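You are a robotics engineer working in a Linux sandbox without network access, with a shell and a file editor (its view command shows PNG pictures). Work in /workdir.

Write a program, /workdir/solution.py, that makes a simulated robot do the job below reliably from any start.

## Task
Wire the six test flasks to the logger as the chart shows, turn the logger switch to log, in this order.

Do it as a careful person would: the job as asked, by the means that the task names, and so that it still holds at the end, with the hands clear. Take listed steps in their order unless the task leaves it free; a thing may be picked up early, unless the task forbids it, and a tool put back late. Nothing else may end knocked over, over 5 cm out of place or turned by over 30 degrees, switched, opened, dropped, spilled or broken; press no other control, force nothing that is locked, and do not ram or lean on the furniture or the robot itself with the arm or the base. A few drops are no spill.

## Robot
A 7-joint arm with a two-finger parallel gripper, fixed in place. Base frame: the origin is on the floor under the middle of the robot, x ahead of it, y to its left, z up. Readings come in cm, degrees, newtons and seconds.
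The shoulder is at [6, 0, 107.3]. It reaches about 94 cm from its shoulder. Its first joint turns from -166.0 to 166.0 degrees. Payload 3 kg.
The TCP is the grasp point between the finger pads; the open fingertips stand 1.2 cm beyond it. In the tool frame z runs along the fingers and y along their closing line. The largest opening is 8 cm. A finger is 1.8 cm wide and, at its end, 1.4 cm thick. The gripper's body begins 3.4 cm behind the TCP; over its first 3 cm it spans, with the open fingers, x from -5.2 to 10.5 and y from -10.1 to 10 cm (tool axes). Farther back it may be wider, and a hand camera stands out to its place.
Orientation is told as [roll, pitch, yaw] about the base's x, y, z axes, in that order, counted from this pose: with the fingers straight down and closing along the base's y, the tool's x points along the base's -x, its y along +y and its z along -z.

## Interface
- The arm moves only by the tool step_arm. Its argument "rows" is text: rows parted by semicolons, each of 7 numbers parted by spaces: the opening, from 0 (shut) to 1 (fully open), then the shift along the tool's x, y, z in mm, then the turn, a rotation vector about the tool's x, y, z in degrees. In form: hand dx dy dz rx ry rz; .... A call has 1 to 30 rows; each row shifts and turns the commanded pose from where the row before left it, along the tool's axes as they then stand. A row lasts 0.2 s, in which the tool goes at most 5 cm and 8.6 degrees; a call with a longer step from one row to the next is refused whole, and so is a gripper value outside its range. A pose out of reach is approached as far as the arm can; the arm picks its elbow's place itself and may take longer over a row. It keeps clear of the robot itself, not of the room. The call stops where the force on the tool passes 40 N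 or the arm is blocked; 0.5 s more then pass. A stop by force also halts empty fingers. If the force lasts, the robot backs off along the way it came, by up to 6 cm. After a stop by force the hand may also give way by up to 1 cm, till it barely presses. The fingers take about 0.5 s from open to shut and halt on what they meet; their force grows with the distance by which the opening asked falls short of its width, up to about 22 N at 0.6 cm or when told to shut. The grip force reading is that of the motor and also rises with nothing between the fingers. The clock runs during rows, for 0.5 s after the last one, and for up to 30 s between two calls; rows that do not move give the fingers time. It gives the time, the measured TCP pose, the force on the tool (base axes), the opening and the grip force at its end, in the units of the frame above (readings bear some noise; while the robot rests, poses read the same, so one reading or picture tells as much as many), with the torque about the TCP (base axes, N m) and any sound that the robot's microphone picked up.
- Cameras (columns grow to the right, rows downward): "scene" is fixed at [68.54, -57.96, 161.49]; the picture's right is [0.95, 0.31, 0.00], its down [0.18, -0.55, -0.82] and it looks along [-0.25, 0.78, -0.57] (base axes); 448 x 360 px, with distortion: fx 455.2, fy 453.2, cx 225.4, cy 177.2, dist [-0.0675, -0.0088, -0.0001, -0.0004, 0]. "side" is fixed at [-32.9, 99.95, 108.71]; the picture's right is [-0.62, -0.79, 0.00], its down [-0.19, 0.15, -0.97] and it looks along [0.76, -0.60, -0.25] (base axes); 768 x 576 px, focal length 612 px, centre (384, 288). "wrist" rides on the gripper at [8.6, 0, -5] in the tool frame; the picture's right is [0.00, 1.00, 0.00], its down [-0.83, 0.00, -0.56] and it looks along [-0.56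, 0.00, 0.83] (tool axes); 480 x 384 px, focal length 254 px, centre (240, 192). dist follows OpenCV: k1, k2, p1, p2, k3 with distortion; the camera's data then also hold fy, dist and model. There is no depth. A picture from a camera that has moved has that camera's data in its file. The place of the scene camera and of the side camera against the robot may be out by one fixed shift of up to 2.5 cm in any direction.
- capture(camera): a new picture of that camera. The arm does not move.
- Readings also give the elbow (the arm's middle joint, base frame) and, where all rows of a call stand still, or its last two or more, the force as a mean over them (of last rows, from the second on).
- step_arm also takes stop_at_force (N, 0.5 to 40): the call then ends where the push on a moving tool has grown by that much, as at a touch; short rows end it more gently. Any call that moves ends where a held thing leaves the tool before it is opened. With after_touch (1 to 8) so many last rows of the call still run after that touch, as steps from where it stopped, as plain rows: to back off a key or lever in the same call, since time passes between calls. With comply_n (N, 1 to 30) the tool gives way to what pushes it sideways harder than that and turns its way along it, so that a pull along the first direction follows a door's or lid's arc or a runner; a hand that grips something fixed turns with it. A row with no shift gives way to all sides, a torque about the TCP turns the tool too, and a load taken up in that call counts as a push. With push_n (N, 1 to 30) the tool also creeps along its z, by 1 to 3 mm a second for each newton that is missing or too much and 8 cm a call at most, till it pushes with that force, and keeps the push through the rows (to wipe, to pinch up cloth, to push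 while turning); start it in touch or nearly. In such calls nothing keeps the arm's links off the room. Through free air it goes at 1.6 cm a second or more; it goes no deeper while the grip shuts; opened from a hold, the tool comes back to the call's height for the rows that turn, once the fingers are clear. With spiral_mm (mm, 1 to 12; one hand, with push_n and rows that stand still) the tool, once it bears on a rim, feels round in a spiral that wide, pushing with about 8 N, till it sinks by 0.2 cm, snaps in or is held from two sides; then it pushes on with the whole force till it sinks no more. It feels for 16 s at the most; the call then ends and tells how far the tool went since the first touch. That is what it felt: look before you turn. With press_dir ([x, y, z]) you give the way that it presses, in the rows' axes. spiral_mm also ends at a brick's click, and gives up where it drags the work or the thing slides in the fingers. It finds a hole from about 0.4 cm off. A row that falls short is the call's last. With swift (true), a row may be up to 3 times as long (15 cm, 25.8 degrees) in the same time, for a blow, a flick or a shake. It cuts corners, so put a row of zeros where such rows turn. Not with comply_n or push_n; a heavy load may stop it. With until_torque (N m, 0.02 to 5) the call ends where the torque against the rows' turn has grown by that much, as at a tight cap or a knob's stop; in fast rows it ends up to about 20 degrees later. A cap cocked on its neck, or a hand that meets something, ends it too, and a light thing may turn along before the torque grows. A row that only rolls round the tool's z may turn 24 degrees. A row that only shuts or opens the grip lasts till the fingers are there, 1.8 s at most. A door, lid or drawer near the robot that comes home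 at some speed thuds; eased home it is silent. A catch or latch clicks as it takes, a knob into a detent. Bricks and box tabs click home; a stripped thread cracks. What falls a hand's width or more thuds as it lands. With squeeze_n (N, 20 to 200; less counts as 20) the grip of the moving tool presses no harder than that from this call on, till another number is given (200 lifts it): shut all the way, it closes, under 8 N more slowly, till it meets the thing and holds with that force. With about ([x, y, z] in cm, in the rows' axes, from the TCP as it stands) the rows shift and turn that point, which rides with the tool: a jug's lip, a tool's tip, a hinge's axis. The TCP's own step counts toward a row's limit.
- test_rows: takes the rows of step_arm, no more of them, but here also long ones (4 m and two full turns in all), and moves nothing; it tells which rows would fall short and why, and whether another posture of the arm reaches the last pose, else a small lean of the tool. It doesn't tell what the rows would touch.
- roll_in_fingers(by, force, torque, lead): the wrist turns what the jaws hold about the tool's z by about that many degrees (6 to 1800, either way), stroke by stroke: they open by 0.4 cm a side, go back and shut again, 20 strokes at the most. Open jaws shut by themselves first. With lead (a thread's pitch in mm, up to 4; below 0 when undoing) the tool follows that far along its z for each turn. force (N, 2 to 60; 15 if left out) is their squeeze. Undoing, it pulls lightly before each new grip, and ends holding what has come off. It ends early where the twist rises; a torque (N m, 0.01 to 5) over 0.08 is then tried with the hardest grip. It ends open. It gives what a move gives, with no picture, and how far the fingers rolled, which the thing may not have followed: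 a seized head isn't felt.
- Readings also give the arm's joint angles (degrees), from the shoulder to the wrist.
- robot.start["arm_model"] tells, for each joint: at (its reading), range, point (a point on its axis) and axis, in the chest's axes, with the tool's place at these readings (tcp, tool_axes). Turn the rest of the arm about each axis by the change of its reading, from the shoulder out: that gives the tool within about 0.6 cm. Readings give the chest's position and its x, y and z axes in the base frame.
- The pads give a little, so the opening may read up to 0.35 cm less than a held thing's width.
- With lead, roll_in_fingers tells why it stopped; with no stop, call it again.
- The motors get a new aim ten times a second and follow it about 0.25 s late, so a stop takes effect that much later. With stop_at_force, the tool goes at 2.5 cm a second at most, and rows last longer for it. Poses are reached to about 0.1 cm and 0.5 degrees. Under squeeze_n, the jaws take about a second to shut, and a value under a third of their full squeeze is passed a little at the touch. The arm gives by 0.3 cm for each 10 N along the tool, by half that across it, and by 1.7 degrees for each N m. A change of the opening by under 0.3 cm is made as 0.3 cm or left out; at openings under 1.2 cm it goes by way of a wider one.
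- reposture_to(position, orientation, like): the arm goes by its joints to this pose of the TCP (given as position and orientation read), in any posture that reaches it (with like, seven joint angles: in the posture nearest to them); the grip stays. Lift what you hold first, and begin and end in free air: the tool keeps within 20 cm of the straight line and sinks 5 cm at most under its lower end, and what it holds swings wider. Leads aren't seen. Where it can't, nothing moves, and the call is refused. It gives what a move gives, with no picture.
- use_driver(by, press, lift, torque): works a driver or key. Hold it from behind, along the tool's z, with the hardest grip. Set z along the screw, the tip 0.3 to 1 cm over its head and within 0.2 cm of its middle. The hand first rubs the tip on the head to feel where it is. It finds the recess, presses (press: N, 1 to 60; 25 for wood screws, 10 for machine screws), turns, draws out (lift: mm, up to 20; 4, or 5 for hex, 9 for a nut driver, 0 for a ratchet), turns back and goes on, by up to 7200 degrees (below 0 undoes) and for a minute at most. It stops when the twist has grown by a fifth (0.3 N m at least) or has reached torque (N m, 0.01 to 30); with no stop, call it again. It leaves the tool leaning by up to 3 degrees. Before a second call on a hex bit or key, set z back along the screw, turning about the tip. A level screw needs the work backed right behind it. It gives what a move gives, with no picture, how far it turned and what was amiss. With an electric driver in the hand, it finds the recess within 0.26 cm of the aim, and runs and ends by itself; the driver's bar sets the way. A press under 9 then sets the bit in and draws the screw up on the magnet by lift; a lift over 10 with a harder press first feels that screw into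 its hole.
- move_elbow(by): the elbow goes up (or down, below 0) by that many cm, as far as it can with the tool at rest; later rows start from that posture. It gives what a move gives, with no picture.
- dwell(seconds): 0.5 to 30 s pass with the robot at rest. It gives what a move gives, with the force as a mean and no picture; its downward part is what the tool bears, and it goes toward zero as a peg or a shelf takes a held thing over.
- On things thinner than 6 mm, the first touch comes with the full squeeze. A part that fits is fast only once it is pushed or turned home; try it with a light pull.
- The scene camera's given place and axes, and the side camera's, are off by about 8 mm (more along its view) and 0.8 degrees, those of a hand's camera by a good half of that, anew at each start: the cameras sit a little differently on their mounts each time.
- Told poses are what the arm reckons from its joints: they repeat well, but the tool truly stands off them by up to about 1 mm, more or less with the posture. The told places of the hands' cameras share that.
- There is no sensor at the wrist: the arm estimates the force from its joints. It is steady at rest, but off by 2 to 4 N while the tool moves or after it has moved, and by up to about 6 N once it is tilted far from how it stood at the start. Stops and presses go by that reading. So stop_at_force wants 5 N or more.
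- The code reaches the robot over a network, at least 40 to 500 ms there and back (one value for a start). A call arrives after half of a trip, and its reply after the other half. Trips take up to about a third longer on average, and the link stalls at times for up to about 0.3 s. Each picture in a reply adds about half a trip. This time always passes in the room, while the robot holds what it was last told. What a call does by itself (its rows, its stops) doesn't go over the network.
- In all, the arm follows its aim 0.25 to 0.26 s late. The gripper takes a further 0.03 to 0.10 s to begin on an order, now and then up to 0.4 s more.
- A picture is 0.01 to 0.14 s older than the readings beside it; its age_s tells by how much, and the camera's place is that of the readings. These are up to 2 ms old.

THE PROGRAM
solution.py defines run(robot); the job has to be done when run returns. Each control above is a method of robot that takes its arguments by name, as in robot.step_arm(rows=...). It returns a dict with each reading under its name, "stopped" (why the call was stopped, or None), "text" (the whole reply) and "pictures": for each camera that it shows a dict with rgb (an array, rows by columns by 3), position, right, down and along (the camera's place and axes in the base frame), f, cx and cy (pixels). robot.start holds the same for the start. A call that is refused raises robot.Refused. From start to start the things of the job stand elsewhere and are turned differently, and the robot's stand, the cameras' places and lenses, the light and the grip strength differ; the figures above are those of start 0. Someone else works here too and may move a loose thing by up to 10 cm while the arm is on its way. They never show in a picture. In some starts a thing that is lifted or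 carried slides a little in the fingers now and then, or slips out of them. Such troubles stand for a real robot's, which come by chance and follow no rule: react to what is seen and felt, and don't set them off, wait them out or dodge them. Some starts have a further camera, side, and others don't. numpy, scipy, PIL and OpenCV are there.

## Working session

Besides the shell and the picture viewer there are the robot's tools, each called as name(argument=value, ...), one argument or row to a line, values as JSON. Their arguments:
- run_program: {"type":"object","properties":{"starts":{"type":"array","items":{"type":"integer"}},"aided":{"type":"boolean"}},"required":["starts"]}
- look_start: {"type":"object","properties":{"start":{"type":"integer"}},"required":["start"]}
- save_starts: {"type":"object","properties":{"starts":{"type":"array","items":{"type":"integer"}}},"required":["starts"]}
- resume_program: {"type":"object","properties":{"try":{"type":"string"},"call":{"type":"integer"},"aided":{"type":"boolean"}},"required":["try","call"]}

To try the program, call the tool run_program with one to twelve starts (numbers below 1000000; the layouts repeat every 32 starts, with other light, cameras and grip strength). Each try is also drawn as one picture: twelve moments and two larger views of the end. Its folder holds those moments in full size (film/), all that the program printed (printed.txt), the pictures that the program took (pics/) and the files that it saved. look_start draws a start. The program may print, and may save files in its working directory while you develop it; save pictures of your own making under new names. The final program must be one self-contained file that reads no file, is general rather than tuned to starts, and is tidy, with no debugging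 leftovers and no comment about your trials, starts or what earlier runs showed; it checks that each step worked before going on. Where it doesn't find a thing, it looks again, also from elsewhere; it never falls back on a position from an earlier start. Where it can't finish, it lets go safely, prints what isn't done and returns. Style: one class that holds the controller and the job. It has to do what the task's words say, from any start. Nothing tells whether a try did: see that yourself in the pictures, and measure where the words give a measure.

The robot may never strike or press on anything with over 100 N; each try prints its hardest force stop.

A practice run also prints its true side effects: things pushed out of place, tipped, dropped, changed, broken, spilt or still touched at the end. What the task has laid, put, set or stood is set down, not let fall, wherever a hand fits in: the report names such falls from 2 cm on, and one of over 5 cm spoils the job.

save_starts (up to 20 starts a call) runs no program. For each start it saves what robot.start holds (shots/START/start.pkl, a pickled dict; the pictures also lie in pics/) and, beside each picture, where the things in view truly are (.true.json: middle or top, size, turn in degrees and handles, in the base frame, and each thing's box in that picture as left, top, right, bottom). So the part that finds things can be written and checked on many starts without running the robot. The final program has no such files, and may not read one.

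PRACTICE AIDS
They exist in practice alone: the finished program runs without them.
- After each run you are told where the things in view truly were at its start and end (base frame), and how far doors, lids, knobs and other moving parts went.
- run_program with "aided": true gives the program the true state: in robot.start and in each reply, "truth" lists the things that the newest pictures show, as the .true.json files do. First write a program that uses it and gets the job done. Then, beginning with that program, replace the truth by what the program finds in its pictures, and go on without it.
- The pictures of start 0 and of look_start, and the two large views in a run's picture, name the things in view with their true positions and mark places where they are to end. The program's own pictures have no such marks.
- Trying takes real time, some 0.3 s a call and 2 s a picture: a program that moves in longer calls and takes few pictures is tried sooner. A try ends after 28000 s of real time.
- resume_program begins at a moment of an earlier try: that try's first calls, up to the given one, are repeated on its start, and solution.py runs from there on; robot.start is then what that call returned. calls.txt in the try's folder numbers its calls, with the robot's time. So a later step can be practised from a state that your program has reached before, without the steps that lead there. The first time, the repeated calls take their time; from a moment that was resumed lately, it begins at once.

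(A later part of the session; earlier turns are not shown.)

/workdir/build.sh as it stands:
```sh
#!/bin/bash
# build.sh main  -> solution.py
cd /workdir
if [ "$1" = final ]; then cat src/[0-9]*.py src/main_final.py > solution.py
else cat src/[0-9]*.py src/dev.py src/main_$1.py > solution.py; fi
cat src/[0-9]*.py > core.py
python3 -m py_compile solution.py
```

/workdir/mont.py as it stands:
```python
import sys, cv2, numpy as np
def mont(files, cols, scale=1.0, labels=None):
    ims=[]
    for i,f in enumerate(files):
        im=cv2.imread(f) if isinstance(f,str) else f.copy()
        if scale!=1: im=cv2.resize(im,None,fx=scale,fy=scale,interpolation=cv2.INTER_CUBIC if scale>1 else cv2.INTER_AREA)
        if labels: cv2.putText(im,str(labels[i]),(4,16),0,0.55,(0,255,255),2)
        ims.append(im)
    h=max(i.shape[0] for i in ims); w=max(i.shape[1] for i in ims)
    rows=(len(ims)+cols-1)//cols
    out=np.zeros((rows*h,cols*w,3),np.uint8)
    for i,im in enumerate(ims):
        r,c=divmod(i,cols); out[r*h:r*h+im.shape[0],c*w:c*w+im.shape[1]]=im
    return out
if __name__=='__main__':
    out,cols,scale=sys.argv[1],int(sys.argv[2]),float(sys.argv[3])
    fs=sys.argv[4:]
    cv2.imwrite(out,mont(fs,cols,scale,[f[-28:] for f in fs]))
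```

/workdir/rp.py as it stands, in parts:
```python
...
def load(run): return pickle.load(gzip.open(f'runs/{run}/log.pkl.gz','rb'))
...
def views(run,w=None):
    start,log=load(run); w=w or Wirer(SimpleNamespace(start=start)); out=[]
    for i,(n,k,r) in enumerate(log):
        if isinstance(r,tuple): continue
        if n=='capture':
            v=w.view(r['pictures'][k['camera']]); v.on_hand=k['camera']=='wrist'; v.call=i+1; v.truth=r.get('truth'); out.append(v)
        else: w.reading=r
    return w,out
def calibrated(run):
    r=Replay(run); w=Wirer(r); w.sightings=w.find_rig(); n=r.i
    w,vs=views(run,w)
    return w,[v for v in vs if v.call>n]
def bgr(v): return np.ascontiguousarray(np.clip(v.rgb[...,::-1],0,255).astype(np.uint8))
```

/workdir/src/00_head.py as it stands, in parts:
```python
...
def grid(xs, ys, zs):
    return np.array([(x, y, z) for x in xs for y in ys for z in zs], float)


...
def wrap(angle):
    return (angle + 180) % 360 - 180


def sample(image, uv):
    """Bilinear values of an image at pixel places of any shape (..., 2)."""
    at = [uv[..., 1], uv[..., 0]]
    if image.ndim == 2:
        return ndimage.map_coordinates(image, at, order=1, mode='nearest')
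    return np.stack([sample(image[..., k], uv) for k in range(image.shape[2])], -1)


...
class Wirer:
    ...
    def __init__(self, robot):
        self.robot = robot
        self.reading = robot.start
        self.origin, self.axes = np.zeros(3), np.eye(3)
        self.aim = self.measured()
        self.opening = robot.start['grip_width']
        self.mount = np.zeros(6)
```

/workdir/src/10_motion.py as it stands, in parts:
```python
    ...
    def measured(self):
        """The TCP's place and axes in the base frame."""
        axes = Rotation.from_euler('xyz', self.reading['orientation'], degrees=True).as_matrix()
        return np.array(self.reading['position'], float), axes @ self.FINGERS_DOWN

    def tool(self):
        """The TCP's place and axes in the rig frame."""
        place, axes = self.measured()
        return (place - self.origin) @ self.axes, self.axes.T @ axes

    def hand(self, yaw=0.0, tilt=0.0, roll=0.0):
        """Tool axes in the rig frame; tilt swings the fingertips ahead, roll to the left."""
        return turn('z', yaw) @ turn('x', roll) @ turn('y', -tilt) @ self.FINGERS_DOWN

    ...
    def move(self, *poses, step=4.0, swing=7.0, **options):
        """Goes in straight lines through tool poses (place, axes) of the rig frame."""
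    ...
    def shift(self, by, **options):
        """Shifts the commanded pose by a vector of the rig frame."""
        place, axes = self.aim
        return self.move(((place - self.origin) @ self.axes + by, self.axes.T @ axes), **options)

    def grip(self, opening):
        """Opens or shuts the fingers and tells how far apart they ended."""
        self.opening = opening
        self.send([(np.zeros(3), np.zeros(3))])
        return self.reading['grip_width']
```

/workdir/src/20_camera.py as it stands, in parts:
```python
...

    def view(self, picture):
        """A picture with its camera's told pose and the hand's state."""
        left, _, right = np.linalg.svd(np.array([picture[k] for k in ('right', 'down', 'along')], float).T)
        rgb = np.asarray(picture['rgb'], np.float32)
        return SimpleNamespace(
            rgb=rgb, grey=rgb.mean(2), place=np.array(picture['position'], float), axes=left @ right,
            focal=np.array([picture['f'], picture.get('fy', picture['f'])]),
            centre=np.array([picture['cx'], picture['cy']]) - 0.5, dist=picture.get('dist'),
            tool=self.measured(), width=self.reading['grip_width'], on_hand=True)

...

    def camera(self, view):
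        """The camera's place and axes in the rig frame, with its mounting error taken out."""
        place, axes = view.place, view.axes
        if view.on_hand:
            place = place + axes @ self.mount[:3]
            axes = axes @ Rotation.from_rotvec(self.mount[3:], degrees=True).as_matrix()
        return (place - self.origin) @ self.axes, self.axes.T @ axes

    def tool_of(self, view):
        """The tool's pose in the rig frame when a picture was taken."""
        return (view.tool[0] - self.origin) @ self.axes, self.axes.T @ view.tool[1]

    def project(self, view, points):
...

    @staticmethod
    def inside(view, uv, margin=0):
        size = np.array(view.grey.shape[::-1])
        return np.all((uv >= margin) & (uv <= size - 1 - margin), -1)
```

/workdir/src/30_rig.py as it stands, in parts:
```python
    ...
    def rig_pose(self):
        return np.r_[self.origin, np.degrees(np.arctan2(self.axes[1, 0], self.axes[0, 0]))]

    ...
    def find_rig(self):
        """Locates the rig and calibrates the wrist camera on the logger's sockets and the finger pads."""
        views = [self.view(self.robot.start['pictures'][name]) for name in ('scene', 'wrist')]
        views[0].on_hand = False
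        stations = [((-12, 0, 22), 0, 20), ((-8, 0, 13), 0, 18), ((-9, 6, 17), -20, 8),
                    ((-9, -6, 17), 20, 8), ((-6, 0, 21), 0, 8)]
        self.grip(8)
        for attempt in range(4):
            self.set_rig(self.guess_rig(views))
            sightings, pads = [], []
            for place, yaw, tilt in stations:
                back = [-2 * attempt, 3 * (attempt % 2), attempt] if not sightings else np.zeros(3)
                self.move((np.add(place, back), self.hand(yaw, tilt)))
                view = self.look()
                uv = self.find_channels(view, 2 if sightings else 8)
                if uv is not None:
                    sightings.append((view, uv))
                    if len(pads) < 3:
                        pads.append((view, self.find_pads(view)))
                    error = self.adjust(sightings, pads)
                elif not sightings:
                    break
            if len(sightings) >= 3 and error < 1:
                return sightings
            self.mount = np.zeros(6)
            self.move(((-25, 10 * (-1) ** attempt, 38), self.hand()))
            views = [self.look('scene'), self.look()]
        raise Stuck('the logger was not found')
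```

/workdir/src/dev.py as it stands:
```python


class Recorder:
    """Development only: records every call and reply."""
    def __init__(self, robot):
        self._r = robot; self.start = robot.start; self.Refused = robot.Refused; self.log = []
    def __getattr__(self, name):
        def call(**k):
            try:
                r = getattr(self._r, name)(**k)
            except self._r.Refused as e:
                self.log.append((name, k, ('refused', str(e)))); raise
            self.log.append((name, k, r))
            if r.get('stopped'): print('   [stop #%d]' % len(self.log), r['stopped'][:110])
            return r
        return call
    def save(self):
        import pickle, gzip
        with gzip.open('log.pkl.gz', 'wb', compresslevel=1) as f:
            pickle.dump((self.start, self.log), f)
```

View /workdir/v/a.png

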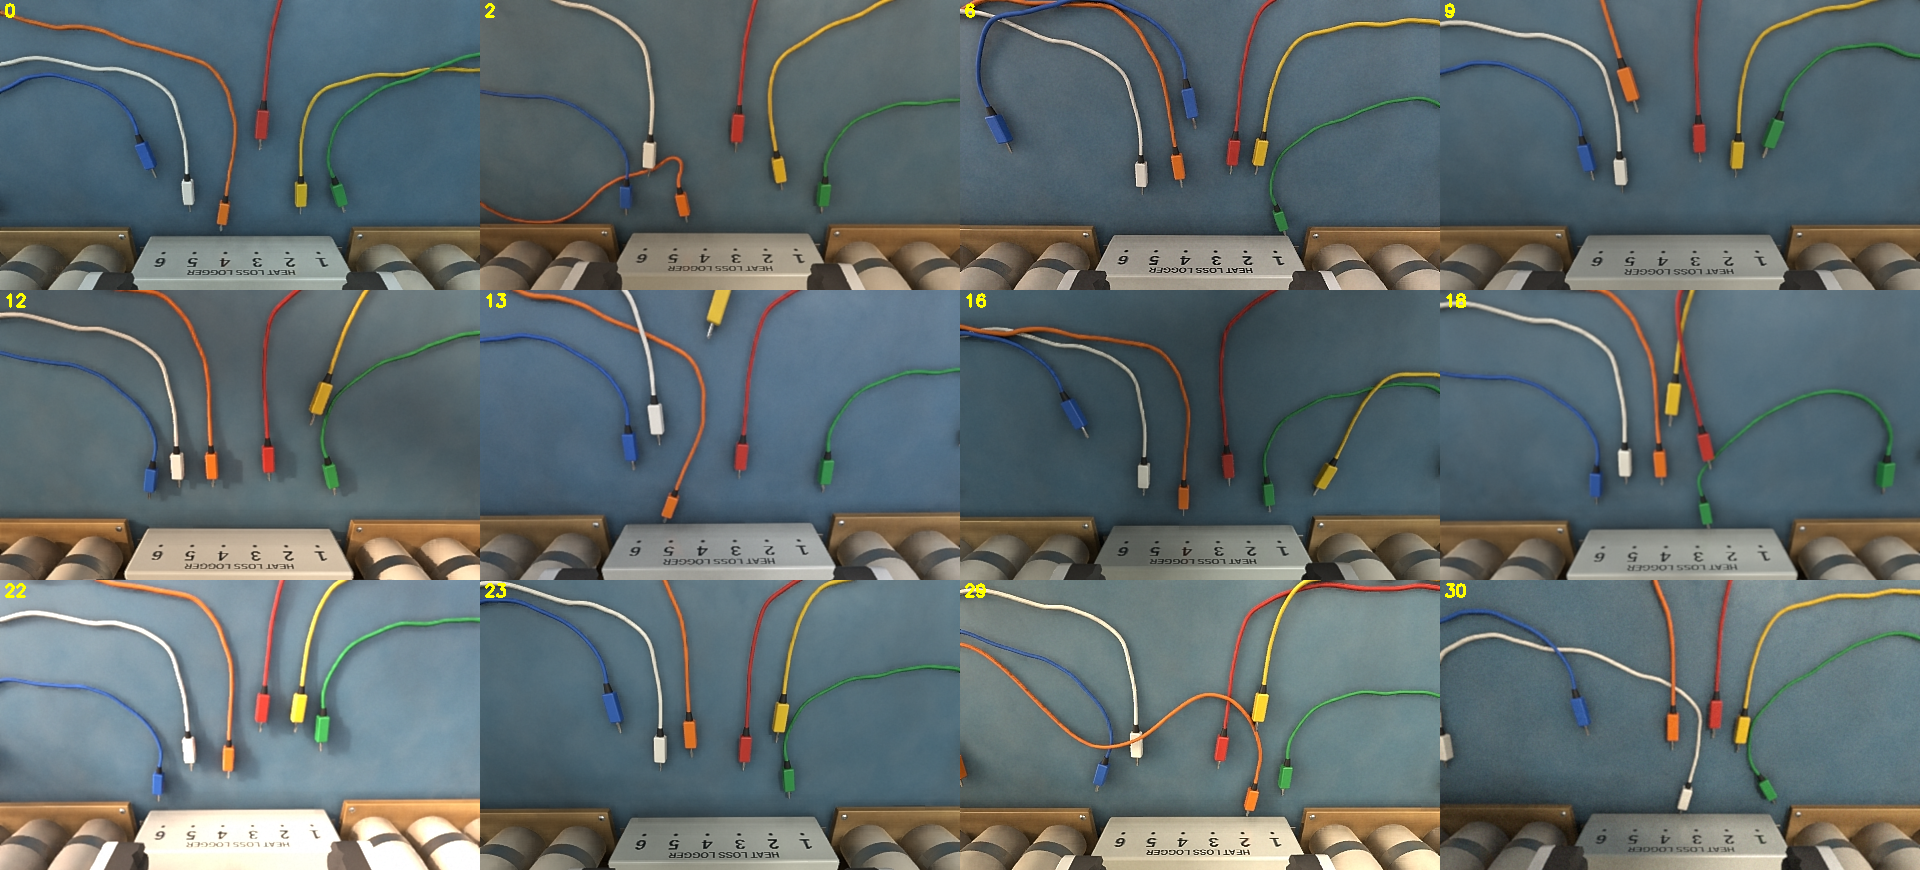

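View /workdir/v/b.png

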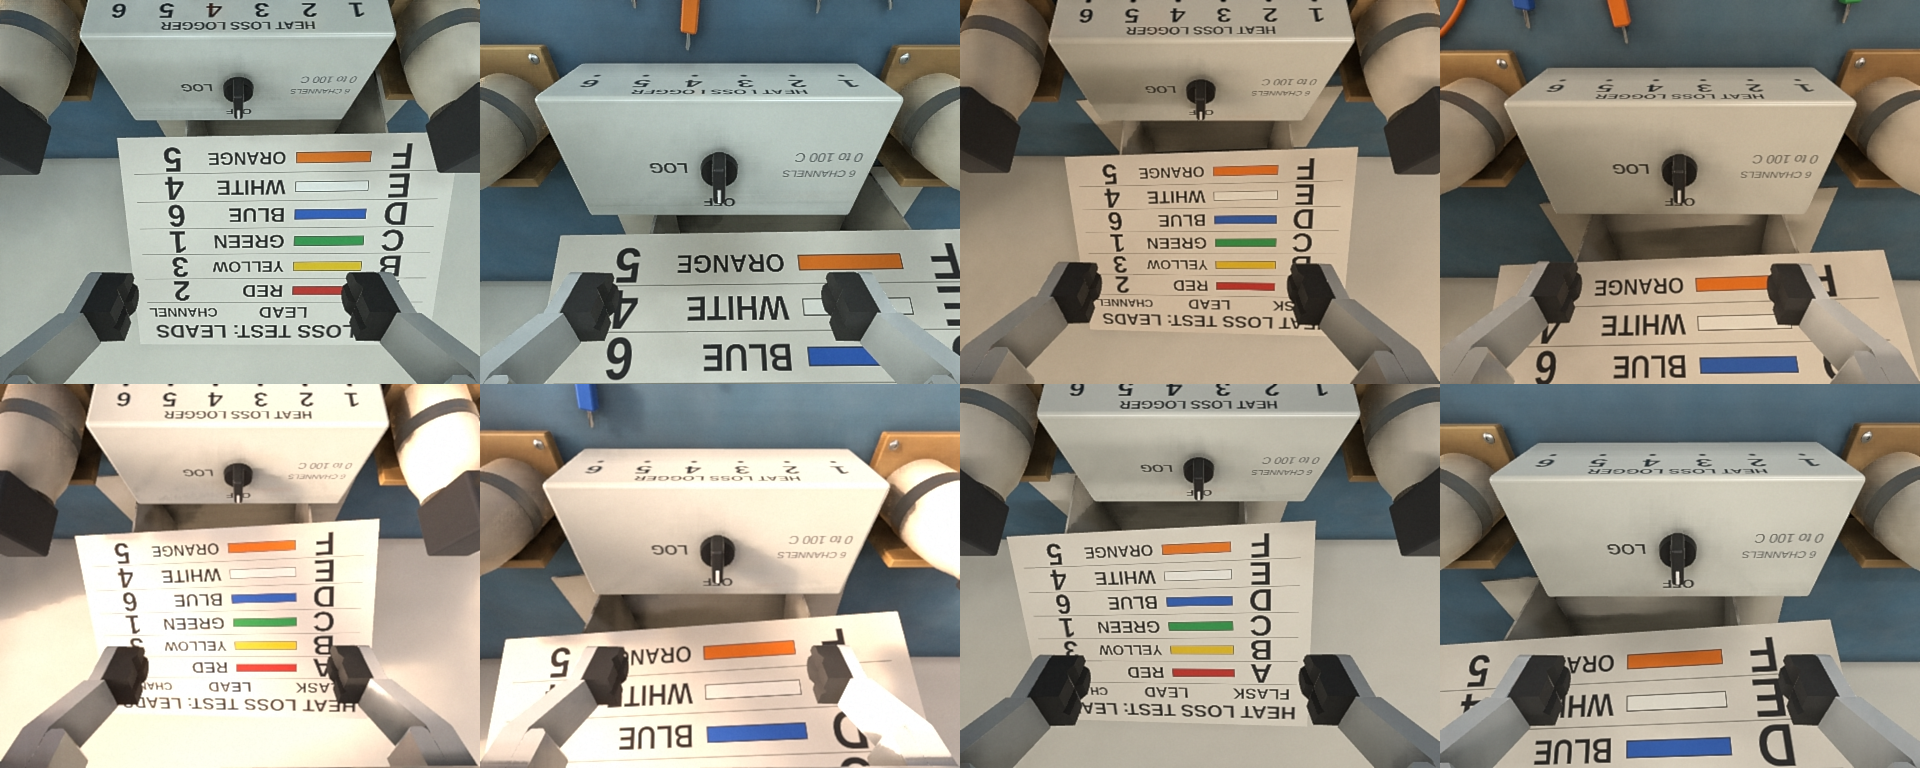

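```bash
cd /workdir; cat > t6.py <<'E'
from rp import *
for s in (0,16,23):
    w,vs=views(f'005_start{s}')
    st,log=load(f'005_start{s}')
    v=w.view(st['pictures']['wrist']); w.reading=st; v.tool=w.measured()
    R0=v.tool[1].T@v.axes
    print(s,'start',(v.tool[1].T@(v.place-v.tool[0])).round(2))
    for v in vs[:9]:
        print('  ',(v.tool[1].T@(v.place-v.tool[0])).round(2),Rotation.from_matrix(R0.T@v.tool[1].T@v.axes).as_rotvec(degrees=True).round(2),v.width,log[v.call-1][2]['pictures']['wrist']['age_s'])
E
python3 t6.py
```

```text
0 start [ 8.77  0.04 -5.04]
   [ 8.71  0.08 -5.04] [ 0.01 -0.09  0.07] 8.0 0.028
   [ 8.74  0.14 -5.03] [ 0.13 -0.06 -0.  ] 8.0 0.05
   [ 8.77  0.14 -5.05] [ 0.09  0.02 -0.1 ] 8.0 0.025
   [ 8.66  0.08 -5.08] [ 0.07 -0.12  0.06] 8.0 0.049
   [ 8.81  0.15 -5.03] [ 0.18  0.05 -0.09] 8.0 0.055Traceback (most recent call last):
  File "/workdir/t6.py", line 9, in <module>
    print('  ',(v.tool[1].T@(v.place-v.tool[0])).round(2),Rotation.from_matrix(R0.T@v.tool[1].T@v.axes).as_rotvec(degrees=True).round(2),v.width,log[v.call-1][2]['pictures']['wrist']['age_s'])
                                                                                                                                                 ~~~~~~~~~~~~~~~~~~~~~~~~~~~~^^^^^^^^^
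KeyError: 'wrist'
```

```bash
cd /workdir; python3 - <<'E'
import re
p='src/00_head.py'; s=open(p).read()
s=s.replace("""        self.mount = np.zeros(6)
""","""        self.mount = np.zeros(6)
        place, axes = self.camera_data(robot.start['pictures']['wrist'])
        self.tool_in_camera = (self.aim[0] - place) @ axes, axes.T @ self.aim[1]
""")
open(p,'w').write(s)
p='src/20_camera.py'; s=open(p).read()
a=s.index("    def view(self"); b=s.index("    def camera(self")
s=s[:a]+'''    @staticmethod
    def camera_data(picture):
        left, _, right = np.linalg.svd(np.array([picture[k] for k in ('right', 'down', 'along')], float).T)
        return np.array(picture['position'], float), left @ right

    def view(self, picture, on_hand=True):
        """A picture with its camera's told pose and the fingers' opening."""
        rgb, (place, axes) = np.asarray(picture['rgb'], np.float32), self.camera_data(picture)
        return SimpleNamespace(
            rgb=rgb, grey=rgb.mean(2), place=place, axes=axes, on_hand=on_hand, dist=picture.get('dist'),
            focal=np.array([picture['f'], picture.get('fy', picture['f'])]),
            centre=np.array([picture['cx'], picture['cy']]) - 0.5, width=self.reading['grip_width'])

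    def look(self, camera='wrist'):
        return self.view(self.robot.capture(camera=camera)['pictures'][camera], camera == 'wrist')

'''+s[b:]
s=s.replace("""        return (view.tool[0] - self.origin) @ self.axes, self.axes.T @ view.tool[1]
""","""        place, axes = self.tool_in_camera
        return (view.place + view.axes @ place - self.origin) @ self.axes, self.axes.T @ view.axes @ axes
""")
open(p,'w').write(s)
p='src/30_rig.py'; s=open(p).read()
s=s.replace("""        views = [self.view(self.robot.start['pictures'][name]) for name in ('scene', 'wrist')]
        views[0].on_hand = False
""","""        views = [self.view(self.robot.start['pictures'][name], name == 'wrist') for name in ('scene', 'wrist')]
""")
open(p,'w').write(s)
p='rp.py'; s=open(p).read()
s=s.replace("""    w,vs=views(run,w)
    return w,[v for v in vs if v.call>n]""","""    w,vs=views(run,w)
    return w,[v for v in vs if v.call>n]
def truth_plugs(s,w):
    import json
    seen={}
    for c in ['scene','wrist','side']:
        for th in json.load(open(f'shots/{s%32}/pics/000_{c}.true.json'))['things']:
            if 'plug' in th['name']: seen[tuple(th['centre'])]=(th['name'].split()[0],(np.array(th['centre'])-w.origin)@w.axes,wrap(th['yaw']+90-w.rig_pose()[3]))
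    return list(seen.values())""")
open(p,'w').write(s)
E
./build.sh survey
cat > t7.py <<'E'
from rp import *
S=[0,2,6,9,12,13,16,18,22,23,29,30]
old=Wirer.adjust
def adj(s,a,b):
    e=old(s,a,b); s.err=e; return e
Wirer.adjust=adj
D={}
for s in S:
    w,vs=calibrated(f'005_start{s}'); vs=vs[-5:]; w.robot=None; D[s]=(w,vs); print(s,round(w.err,2),w.rig_pose().round(2),w.mount.round(2))
pickle.dump(D,open('D.pkl','wb'))
ch=lambda c:np.array([np.log(c[0]/c[1]),np.log(c[2]/c[1])])
rows={}
for s,(w,vs) in D.items():
    v=w.sightings[0][0]
    white=np.median(sample(v.rgb,w.project(v,grid([1.5,3,9],np.arange(-11,12,2),[8.2]))),0)
    v=vs[2]; table=np.median(sample(v.rgb,w.project(v,grid(np.arange(-22,-2),np.arange(-18,18),[0]))),0)
    print(s,'white',white.round(),ch(white).round(2),'table',table.round(),(ch(table)-ch(white)).round(2))
    for name,c,yaw in truth_plugs(s,w):
        for v in vs[1:4]:
            uv=w.project(v,c+[0,0,.65])
            if w.inside(v,uv,8) and abs(uv[0]-240)<170:
                col=np.median(sample(v.rgb,uv+grid([-2,0,2],[-3,0,3],[0])[:,:2]),0)
                rows.setdefault(name,[]).append(np.r_[ch(col)-ch(white),ch(col)-ch(table),np.log(col.max()/table.max())])
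for k,r in rows.items():
    r=np.array(r); print(k,len(r),np.median(r,0).round(2),'min',r.min(0).round(2),'max',r.max(0).round(2))
E
python3 t7.py
```

```text
0 0.3 [49.37 56.62 73.06 45.17] [-0.05  0.55  0.54  0.98  0.08  0.01]
2 0.17 [64.92  9.96 72.93 -0.21] [ 0.42  0.35 -0.5   0.36 -0.67 -0.11]
6 0.24 [35.43 56.57 73.03 45.23] [-0.12 -0.07 -1.09  0.32 -0.07 -0.27]
9 0.22 [7.995e+01 9.890e+00 7.289e+01 4.000e-02] [ 0.04  0.42  0.78  0.25  0.39 -0.05]
12 0.29 [60.    5.1  73.02  0.42] [-0.05 -0.27  0.81  0.11  0.22 -0.43]
13 0.24 [31.75 53.   72.93 45.12] [ 0.24  0.35  1.38 -0.02  0.05  0.31]
16 0.22 [63.68 21.12 73.03 44.96] [-0.16  0.14  0.02  0.51 -0.04  0.13]
18 0.24 [52.86 52.88 72.91 44.8 ] [-0.04 -0.14  0.98  0.35  0.13  0.11]
22 0.23 [49.52 56.57 73.03 45.09] [-0.14  0.16 -0.87 -0.46  0.47  0.05]
23 0.35 [52.98 52.96 73.02 45.07] [-0.21  0.02  1.13  0.21 -0.26 -0.08]
29 0.28 [42.37 56.56 73.   45.09] [ 0.1  -0.06 -1.62  0.54  0.31  0.02]
30 0.18 [5.995e+01 1.504e+01 7.290e+01 3.000e-02] [-0.28  0.32 -0.05  0.36  0.07 -0.14]
0 white [158. 170. 163.] [-0.07 -0.04] table [ 66.  93. 109.] [-0.27  0.2 ]
2 white [186. 170. 144.] [ 0.09 -0.16] table [77. 91. 93.] [-0.26  0.19]
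6 white [191. 182. 167.] [ 0.05 -0.09] table [ 73.  91. 101.] [-0.26  0.19]
9 white [172. 168. 153.] [ 0.03 -0.09] table [ 73.  94. 105.] [-0.27  0.2 ]
12 white [235. 212. 181.] [ 0.1  -0.16] table [ 86. 100. 104.] [-0.25  0.2 ]
13 white [181. 179. 172.] [ 0.01 -0.04] table [ 79. 103. 122.] [-0.27  0.21]
16 white [154. 156. 142.] [-0.02 -0.09] table [54. 72. 79.] [-0.27  0.18]
18 white [193. 190. 175.] [ 0.02 -0.08] table [ 77.  99. 111.] [-0.27  0.2 ]
22 white [255. 254. 239.] [ 0.   -0.06] table [125. 149. 160.] [-0.17  0.14]
23 white [143. 143. 128.] [ 0.01 -0.11] table [ 78. 102. 112.] [-0.27  0.21]
29 white [221. 206. 175.] [ 0.07 -0.16] table [100. 119. 120.] [-0.24  0.17]
30 white [191. 181. 159.] [ 0.06 -0.13] table [ 85. 106. 112.] [-0.27  0.18]
red 24 [ 1.13 -0.09  1.39 -0.28  0.5 ] min [ 1.06 -0.16  1.33 -0.33  0.34] max [ 1.25 -0.06  1.5  -0.24  0.86]
yellow 25 [ 0.18 -1.35  0.45 -1.53  0.68] min [ 0.01 -1.48  0.19 -1.67  0.46] max [ 0.21 -0.94  0.46 -1.15  1.04]
green 30 [-0.92 -0.58 -0.66 -0.77  0.22] min [-0.97 -0.63 -0.7  -0.81  0.06] max [-0.84 -0.51 -0.57 -0.71  0.57]
blue 28 [-0.55  0.67 -0.3   0.48  0.33] min [-0.63  0.6  -0.37  0.44  0.13] max [-0.45  0.69 -0.19  0.5   0.45]
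white 24 [ 0.01  0.    0.28 -0.19  0.69] min [-0.02 -0.01  0.17 -0.2   0.46] max [ 0.03  0.06  0.3  -0.07  0.89]
```

```bash
cd /workdir; cat > src/main_probe.py <<'E'

def run(robot):
    rec = Recorder(robot); f = open('dbg.txt', 'w')
    def P(*a): print(*a, file=f, flush=True)
    try:
        w = Wirer(rec); w.find_rig()
        w.grip(0)
        for y, z, t in ((0, 2.0, 0), (0, 2.0, 12), (0, 2.0, 20), (0, 4.7, 0), (10, 4.7, 12), (28, 2.0, 0), (28, 2.0, 12), (28.5, 15.7, 0), (28.5, 15.7, 12)):
            w.move(((-8, y, 20), w.hand(0, t))); w.move(((-7, y, z), w.hand(0, t)), step=2)
            w.move(((-0.5, y, z), w.hand(0, t)), step=0.25, stop_at_force=6)
            P('touch', y, z, t, w.tool()[0].round(2), w.reading['force'], w.reading['stopped'] is not None)
            w.move(((-7, y, z), w.hand(0, t)), ((-8, y, 20), w.hand(0, t)))
        for t in (0, 12, 20, 28, 36):
            w.move(((-3.5, -52, 20), w.hand(0, t)) if t == 0 else ((-3.5, -50, 8), w.hand(0, t))); w.move(((-3.5, -50, 4.5), w.hand(0, t)))
            w.move(((-3.5, -50, 0.5), w.hand(0, t)), step=0.2, stop_at_force=5)
            P('down', t, w.tool()[0].round(2), w.reading['force'], w.reading['moment'])
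            w.move(((-3.5, -50, 8), w.hand(0, t)))
        w.move(((-8, -50, 24), w.hand(0, 0)), ((-8, 0, 24), w.hand(0, 0)), ((6, 0, 18), w.hand(0, 0)))
        w.look()
        w.move(((6, 0, 14), w.hand(0, 0))); w.move(((6, 0, 10), w.hand(0, 0)), step=0.2, stop_at_force=5)
        P('knob top', w.tool()[0].round(2))
        w.move(((6, 0, 15), w.hand(0, 0))); w.look(); w.grip(3)
        for k in range(4):
            w.reading = rec.dwell(seconds=0.5); P('dwell', w.reading['position'], w.reading['orientation'])
        w.move(((6, 0, 11.2), w.hand(0, 0)), step=0.5, stop_at_force=6); w.look()
        P('grip', w.grip(0), w.tool()[0].round(2), w.reading['force'])
        for a in range(10, 111, 10):
            ok = w.move(((6, 0, 11.2), w.hand(-a, 0)), swing=5, until_torque=0.6)
            P(a, ok, w.tool()[0].round(2), w.reading['orientation'], w.reading['force'], w.reading['moment'], w.reading['grip_width'], [(k, v) for k, v in w.reading.items() if 'sound' in k or 'hear' in k], [l for l in w.reading['text'].split('\n') if 'click' in l])
            if a == 90: w.look('side')
            if not ok: break
        P(w.reading['text'])
        w.grip(3); w.shift([0, 0, 6]); w.move(((2, 0, 20), w.hand(0, 0))); w.look()
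    finally:
        rec.save()
E
./build.sh probe
```

```text
(no output)
```

run_program(
  starts=[7],
)

```text
start 7: the program ran to its end; ended at 169 s after 97 calls; force stops 0; side effects: none; picture: runs/006_start7/film.png
truly, at the start (base frame, cm): red lead middle [39.3, 31.5, 73.2]; red plug middle [49.7, 50.5, 73.6], turned -82.0 degrees; red plug middle [55.3, 11.4, 73.6], turned -82.0 degrees; yellow lead middle [46.7, 33.4, 73.2]; yellow plug middle [57.4, 49.4, 73.6], turned -86.0 degrees; yellow plug middle [58.5, 18.3, 73.6], turned -88.0 degrees; green lead middle [43.7, 32.7, 73.4]; green plug middle [53.9, 42.0, 73.6], turned -105.0 degrees; green plug middle [49.8, 19.4, 73.7], turned -105.0 degrees; blue lead middle [50.9, -11.0, 73.3]; blue plug middle [56.3, -24.0, 73.6], turned -104.0 degrees; blue plug middle [61.9, -2.0, 73.6], turned -104.0 degrees; white lead middle [45.5, -12.7, 73.2]; white plug middle [56.9, -28.3, 73.6], turned -90.0 degrees; white plug middle [56.9, 2.8, 73.6], turned -90.0 degrees; orange lead middle [34.0, -10.3, 70.2]
truly, at the end (base frame, cm): red lead middle [39.3, 31.5, 73.2]; red plug middle [49.7, 50.5, 73.6], turned -82.0 degrees; red plug middle [55.3, 11.4, 73.6], turned -82.0 degrees; yellow lead middle [46.7, 33.4, 73.2]; yellow plug middle [57.4, 49.4, 73.6], turned -86.0 degrees; yellow plug middle [58.5, 18.3, 73.6], turned -88.0 degrees; green lead middle [43.7, 32.7, 73.4]; green plug middle [53.9, 42.0, 73.6], turned -105.0 degrees; green plug middle [49.8, 19.4, 73.7], turned -105.0 degrees; blue lead middle [50.9, -11.0, 73.3]; blue plug middle [56.3, -24.0, 73.6], turned -104.0 degrees; blue plug middle [61.9, -2.0, 73.6], turned -104.0 degrees; white lead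 middle [45.5, -12.7, 73.2]; white plug middle [56.9, -28.3, 73.6], turned -90.0 degrees; white plug middle [56.9, 2.8, 73.6], turned -90.0 degrees; orange lead middle [34.0, -10.3, 70.2]
   [stop #15] stopped in row 9: the force on the tool changed by as much as was asked; the commanded pose now lies on the ro
   [stop #19] stopped in row 13: the force on the tool changed by as much as was asked; the commanded pose now lies on the r
   [stop #23] stopped in row 17: the force on the tool changed by as much as was asked; the commanded pose now lies on the r
   [stop #27] stopped in row 23: the force on the tool changed by as much as was asked; the commanded pose now lies on the r
   [stop #31] stopped in row 26: the force on the tool changed by as much as was asked; the commanded pose now lies on the r
   [stop #35] stopped in row 11: the force on the tool changed by as much as was asked; the commanded pose now lies on the r
   [stop #39] stopped in row 16: the force on the tool changed by as much as was asked; the commanded pose now lies on the r
   [stop #43] stopped in row 26: the force on the tool changed by as much as was asked; the commanded pose now lies on the r
   [stop #47] stopped in row 26: the force on the tool changed by as much as was asked; the commanded pose now lies on the r
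   [stop #51] stopped in row 17: the arm was blocked; the commanded pose is now the measured one
   [stop #55] stopped in row 18: the force on the tool changed by as much as was asked; the commanded pose now lies on the r
   [stop #59] stopped in row 18: the force on the tool changed by as much as was asked; the commanded pose now lies on the r
   [stop #63] stopped in row 17: the force on the tool changed by as much as was asked; the commanded pose now lies on the r
   [stop #67] stopped in row 17: the force on the tool changed by as much as was asked; the commanded pose now lies on the r
   [stop #72] stopped in row 11: the force on the tool changed by as much as was asked; the commanded pose now lies on the r
   [stop #93] stopped in row 2: the torque grew by the amount asked; the commanded pose is now the measured one
```

```bash
cd /workdir && cat runs/006_start7/dbg.txt && ls runs/006_start7 runs/006_start7/pics
```

```text
touch 0 2.0 0 [-5.35 -0.07  2.05] [-1.5, -1.2, 2.0] True
touch 0 2.0 12 [-4.33  0.05  2.03] [-0.2, -0.8, 4.4] True
touch 0 2.0 20 [-3.5  -0.12  1.92] [-1.7, -1.1, 3.4] True
touch 0 4.7 0 [-1.95  0.06  4.76] [-1.4, 1.2, 3.4] True
touch 10 4.7 12 [-1.29  9.99  4.65] [-0.9, -0.8, 3.6] True
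touch 28 2.0 0 [-4.87 27.92  1.95] [-2.6, -0.7, 0.9] True
touch 28 2.0 12 [-3.78 28.13  2.02] [-3.4, -1.1, 3.9] True
touch 28.5 15.7 0 [-1.23 28.51 15.66] [-4.0, 0.1, 2.0] True
touch 28.5 15.7 12 [-1.27 28.52 15.8 ] [-1.5, -1.4, 3.6] True
down 0 [ -3.28 -49.93   1.47] [-2.5, 1.0, 3.8] [-0.02, -0.38, 0.28]
down 12 [ -3.43 -50.04   1.43] [-1.1, -0.4, 4.2] [0.03, -0.17, 0.18]
down 20 [ -3.6  -49.99   1.5 ] [-1.0, -0.1, 4.4] [0.14, 0.19, 0.22]
down 28 [ -3.5  -49.93   1.53] [-1.4, -1.6, 4.8] [0.14, 0.08, 0.45]
down 36 [ -3.48 -50.07   1.67] [-1.3, -1.1, 1.6] [0.1, 0.12, 0.24]
knob top [ 5.95  0.12 12.45]
dwell [70.93, 10.0, 87.98] [-0.2, 0.1, 0.1]
dwell [70.93, 10.01, 87.98] [-0.2, 0.1, 0.1]
dwell [70.93, 10.01, 87.98] [-0.2, 0.1, 0.1]
dwell [70.93, 10.0, 87.98] [-0.2, 0.1, 0.1]
grip 0.99 [5.960e+00 1.000e-02 1.118e+01] [-0.3, 1.4, 2.9]
10 True [ 5.960e+00 -1.000e-02  1.119e+01] [-0.1, 0.1, -10.1] [-0.3, 0.4, 3.8] [-0.12, 0.11, 0.18] 0.99 [] []
20 True [ 5.95 -0.04 11.19] [0.0, 0.1, -19.9] [-2.2, -0.8, 2.1] [0.12, -0.75, 0.07] 0.99 [] []
30 True [ 5.94 -0.06 11.19] [0.0, 0.1, -30.0] [-4.6, -0.6, 2.7] [-0.05, 0.0, 0.12] 0.99 [] []
40 True [ 5.97 -0.08 11.17] [0.0, 0.1, -40.3] [-3.9, -0.8, 2.8] [0.09, -0.13, 0.12] 0.99 [] []
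50 True [ 5.95 -0.09 11.17] [0.0, 0.1, -50.2] [-3.9, -0.3, 2.2] [-0.12, -0.21, 0.22] 0.99 [] []
60 True [ 5.93 -0.11 11.17] [0.0, 0.1, -60.2] [-4.0, -1.1, 3.6] [-0.04, -0.22, 0.21] 0.99 [] []
70 True [ 5.88 -0.13 11.18] [0.0, 0.1, -70.1] [-5.3, -0.4, 3.3] [-0.06, -0.22, 0.02] 0.99 [] []
80 True [ 5.86 -0.13 11.18] [0.0, 0.1, -80.2] [-7.5, -1.5, 4.9] [0.03, -0.09, 0.25] 0.99 [] []
90 True [ 5.84 -0.14 11.18] [0.0, 0.1, -90.0] [-7.9, -2.9, 2.6] [-0.01, -0.23, 0.23] 0.99 [('heard', 'click')] ['heard: click']
100 False [ 5.83 -0.15 11.18] [0.0, 0.2, -90.3] [-1.8, -0.9, 4.2] [-0.12, -0.03, 0.57] 0.99 [] []
time: 163.3
position: [70.81, 9.86, 84.18]
orientation: [0.0, 0.2, -90.3]
force: [-1.8, -0.9, 4.2]
moment: [-0.12, -0.03, 0.57]
grip_width: 0.99
grip_force: 29.8
joint angles: [18.3, 36.2, -10.5, 102.7, 9.6, 41.9, 92.9]
elbow: [30.39, 6.51, 128.0]
joints allow a turn about the tool's z of: [50.0, -340.0]
chest position: [0.0, 0.01, 107.3]
chest axes: [[1.0, 0.0, 0.0], [0.0, 1.0, 0.0], [0.0, 0.0, 1.0]]
stops so far: 1
stopped in row 2: the torque grew by the amount asked; the commanded pose is now the measured one
runs/006_start7:
calls.txt
dbg.txt
film
film.png
log.pkl.gz
pics
printed.txt
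solution.py

runs/006_start7/pics:
000_scene.json
000_scene.png
000_side.json
000_side.png
000_wrist.json
000_wrist.png
003_wrist.json
003_wrist.png
006_wrist.json
006_wrist.png
008_wrist.json
008_wrist.png
010_wrist.json
010_wrist.png
013_wrist.json
013_wrist.png
091_wrist.json
091_wrist.png
096_wrist.json
096_wrist.png
104_wrist.json
104_wrist.png
116_side.json
116_side.png
122_wrist.json
122_wrist.png
```

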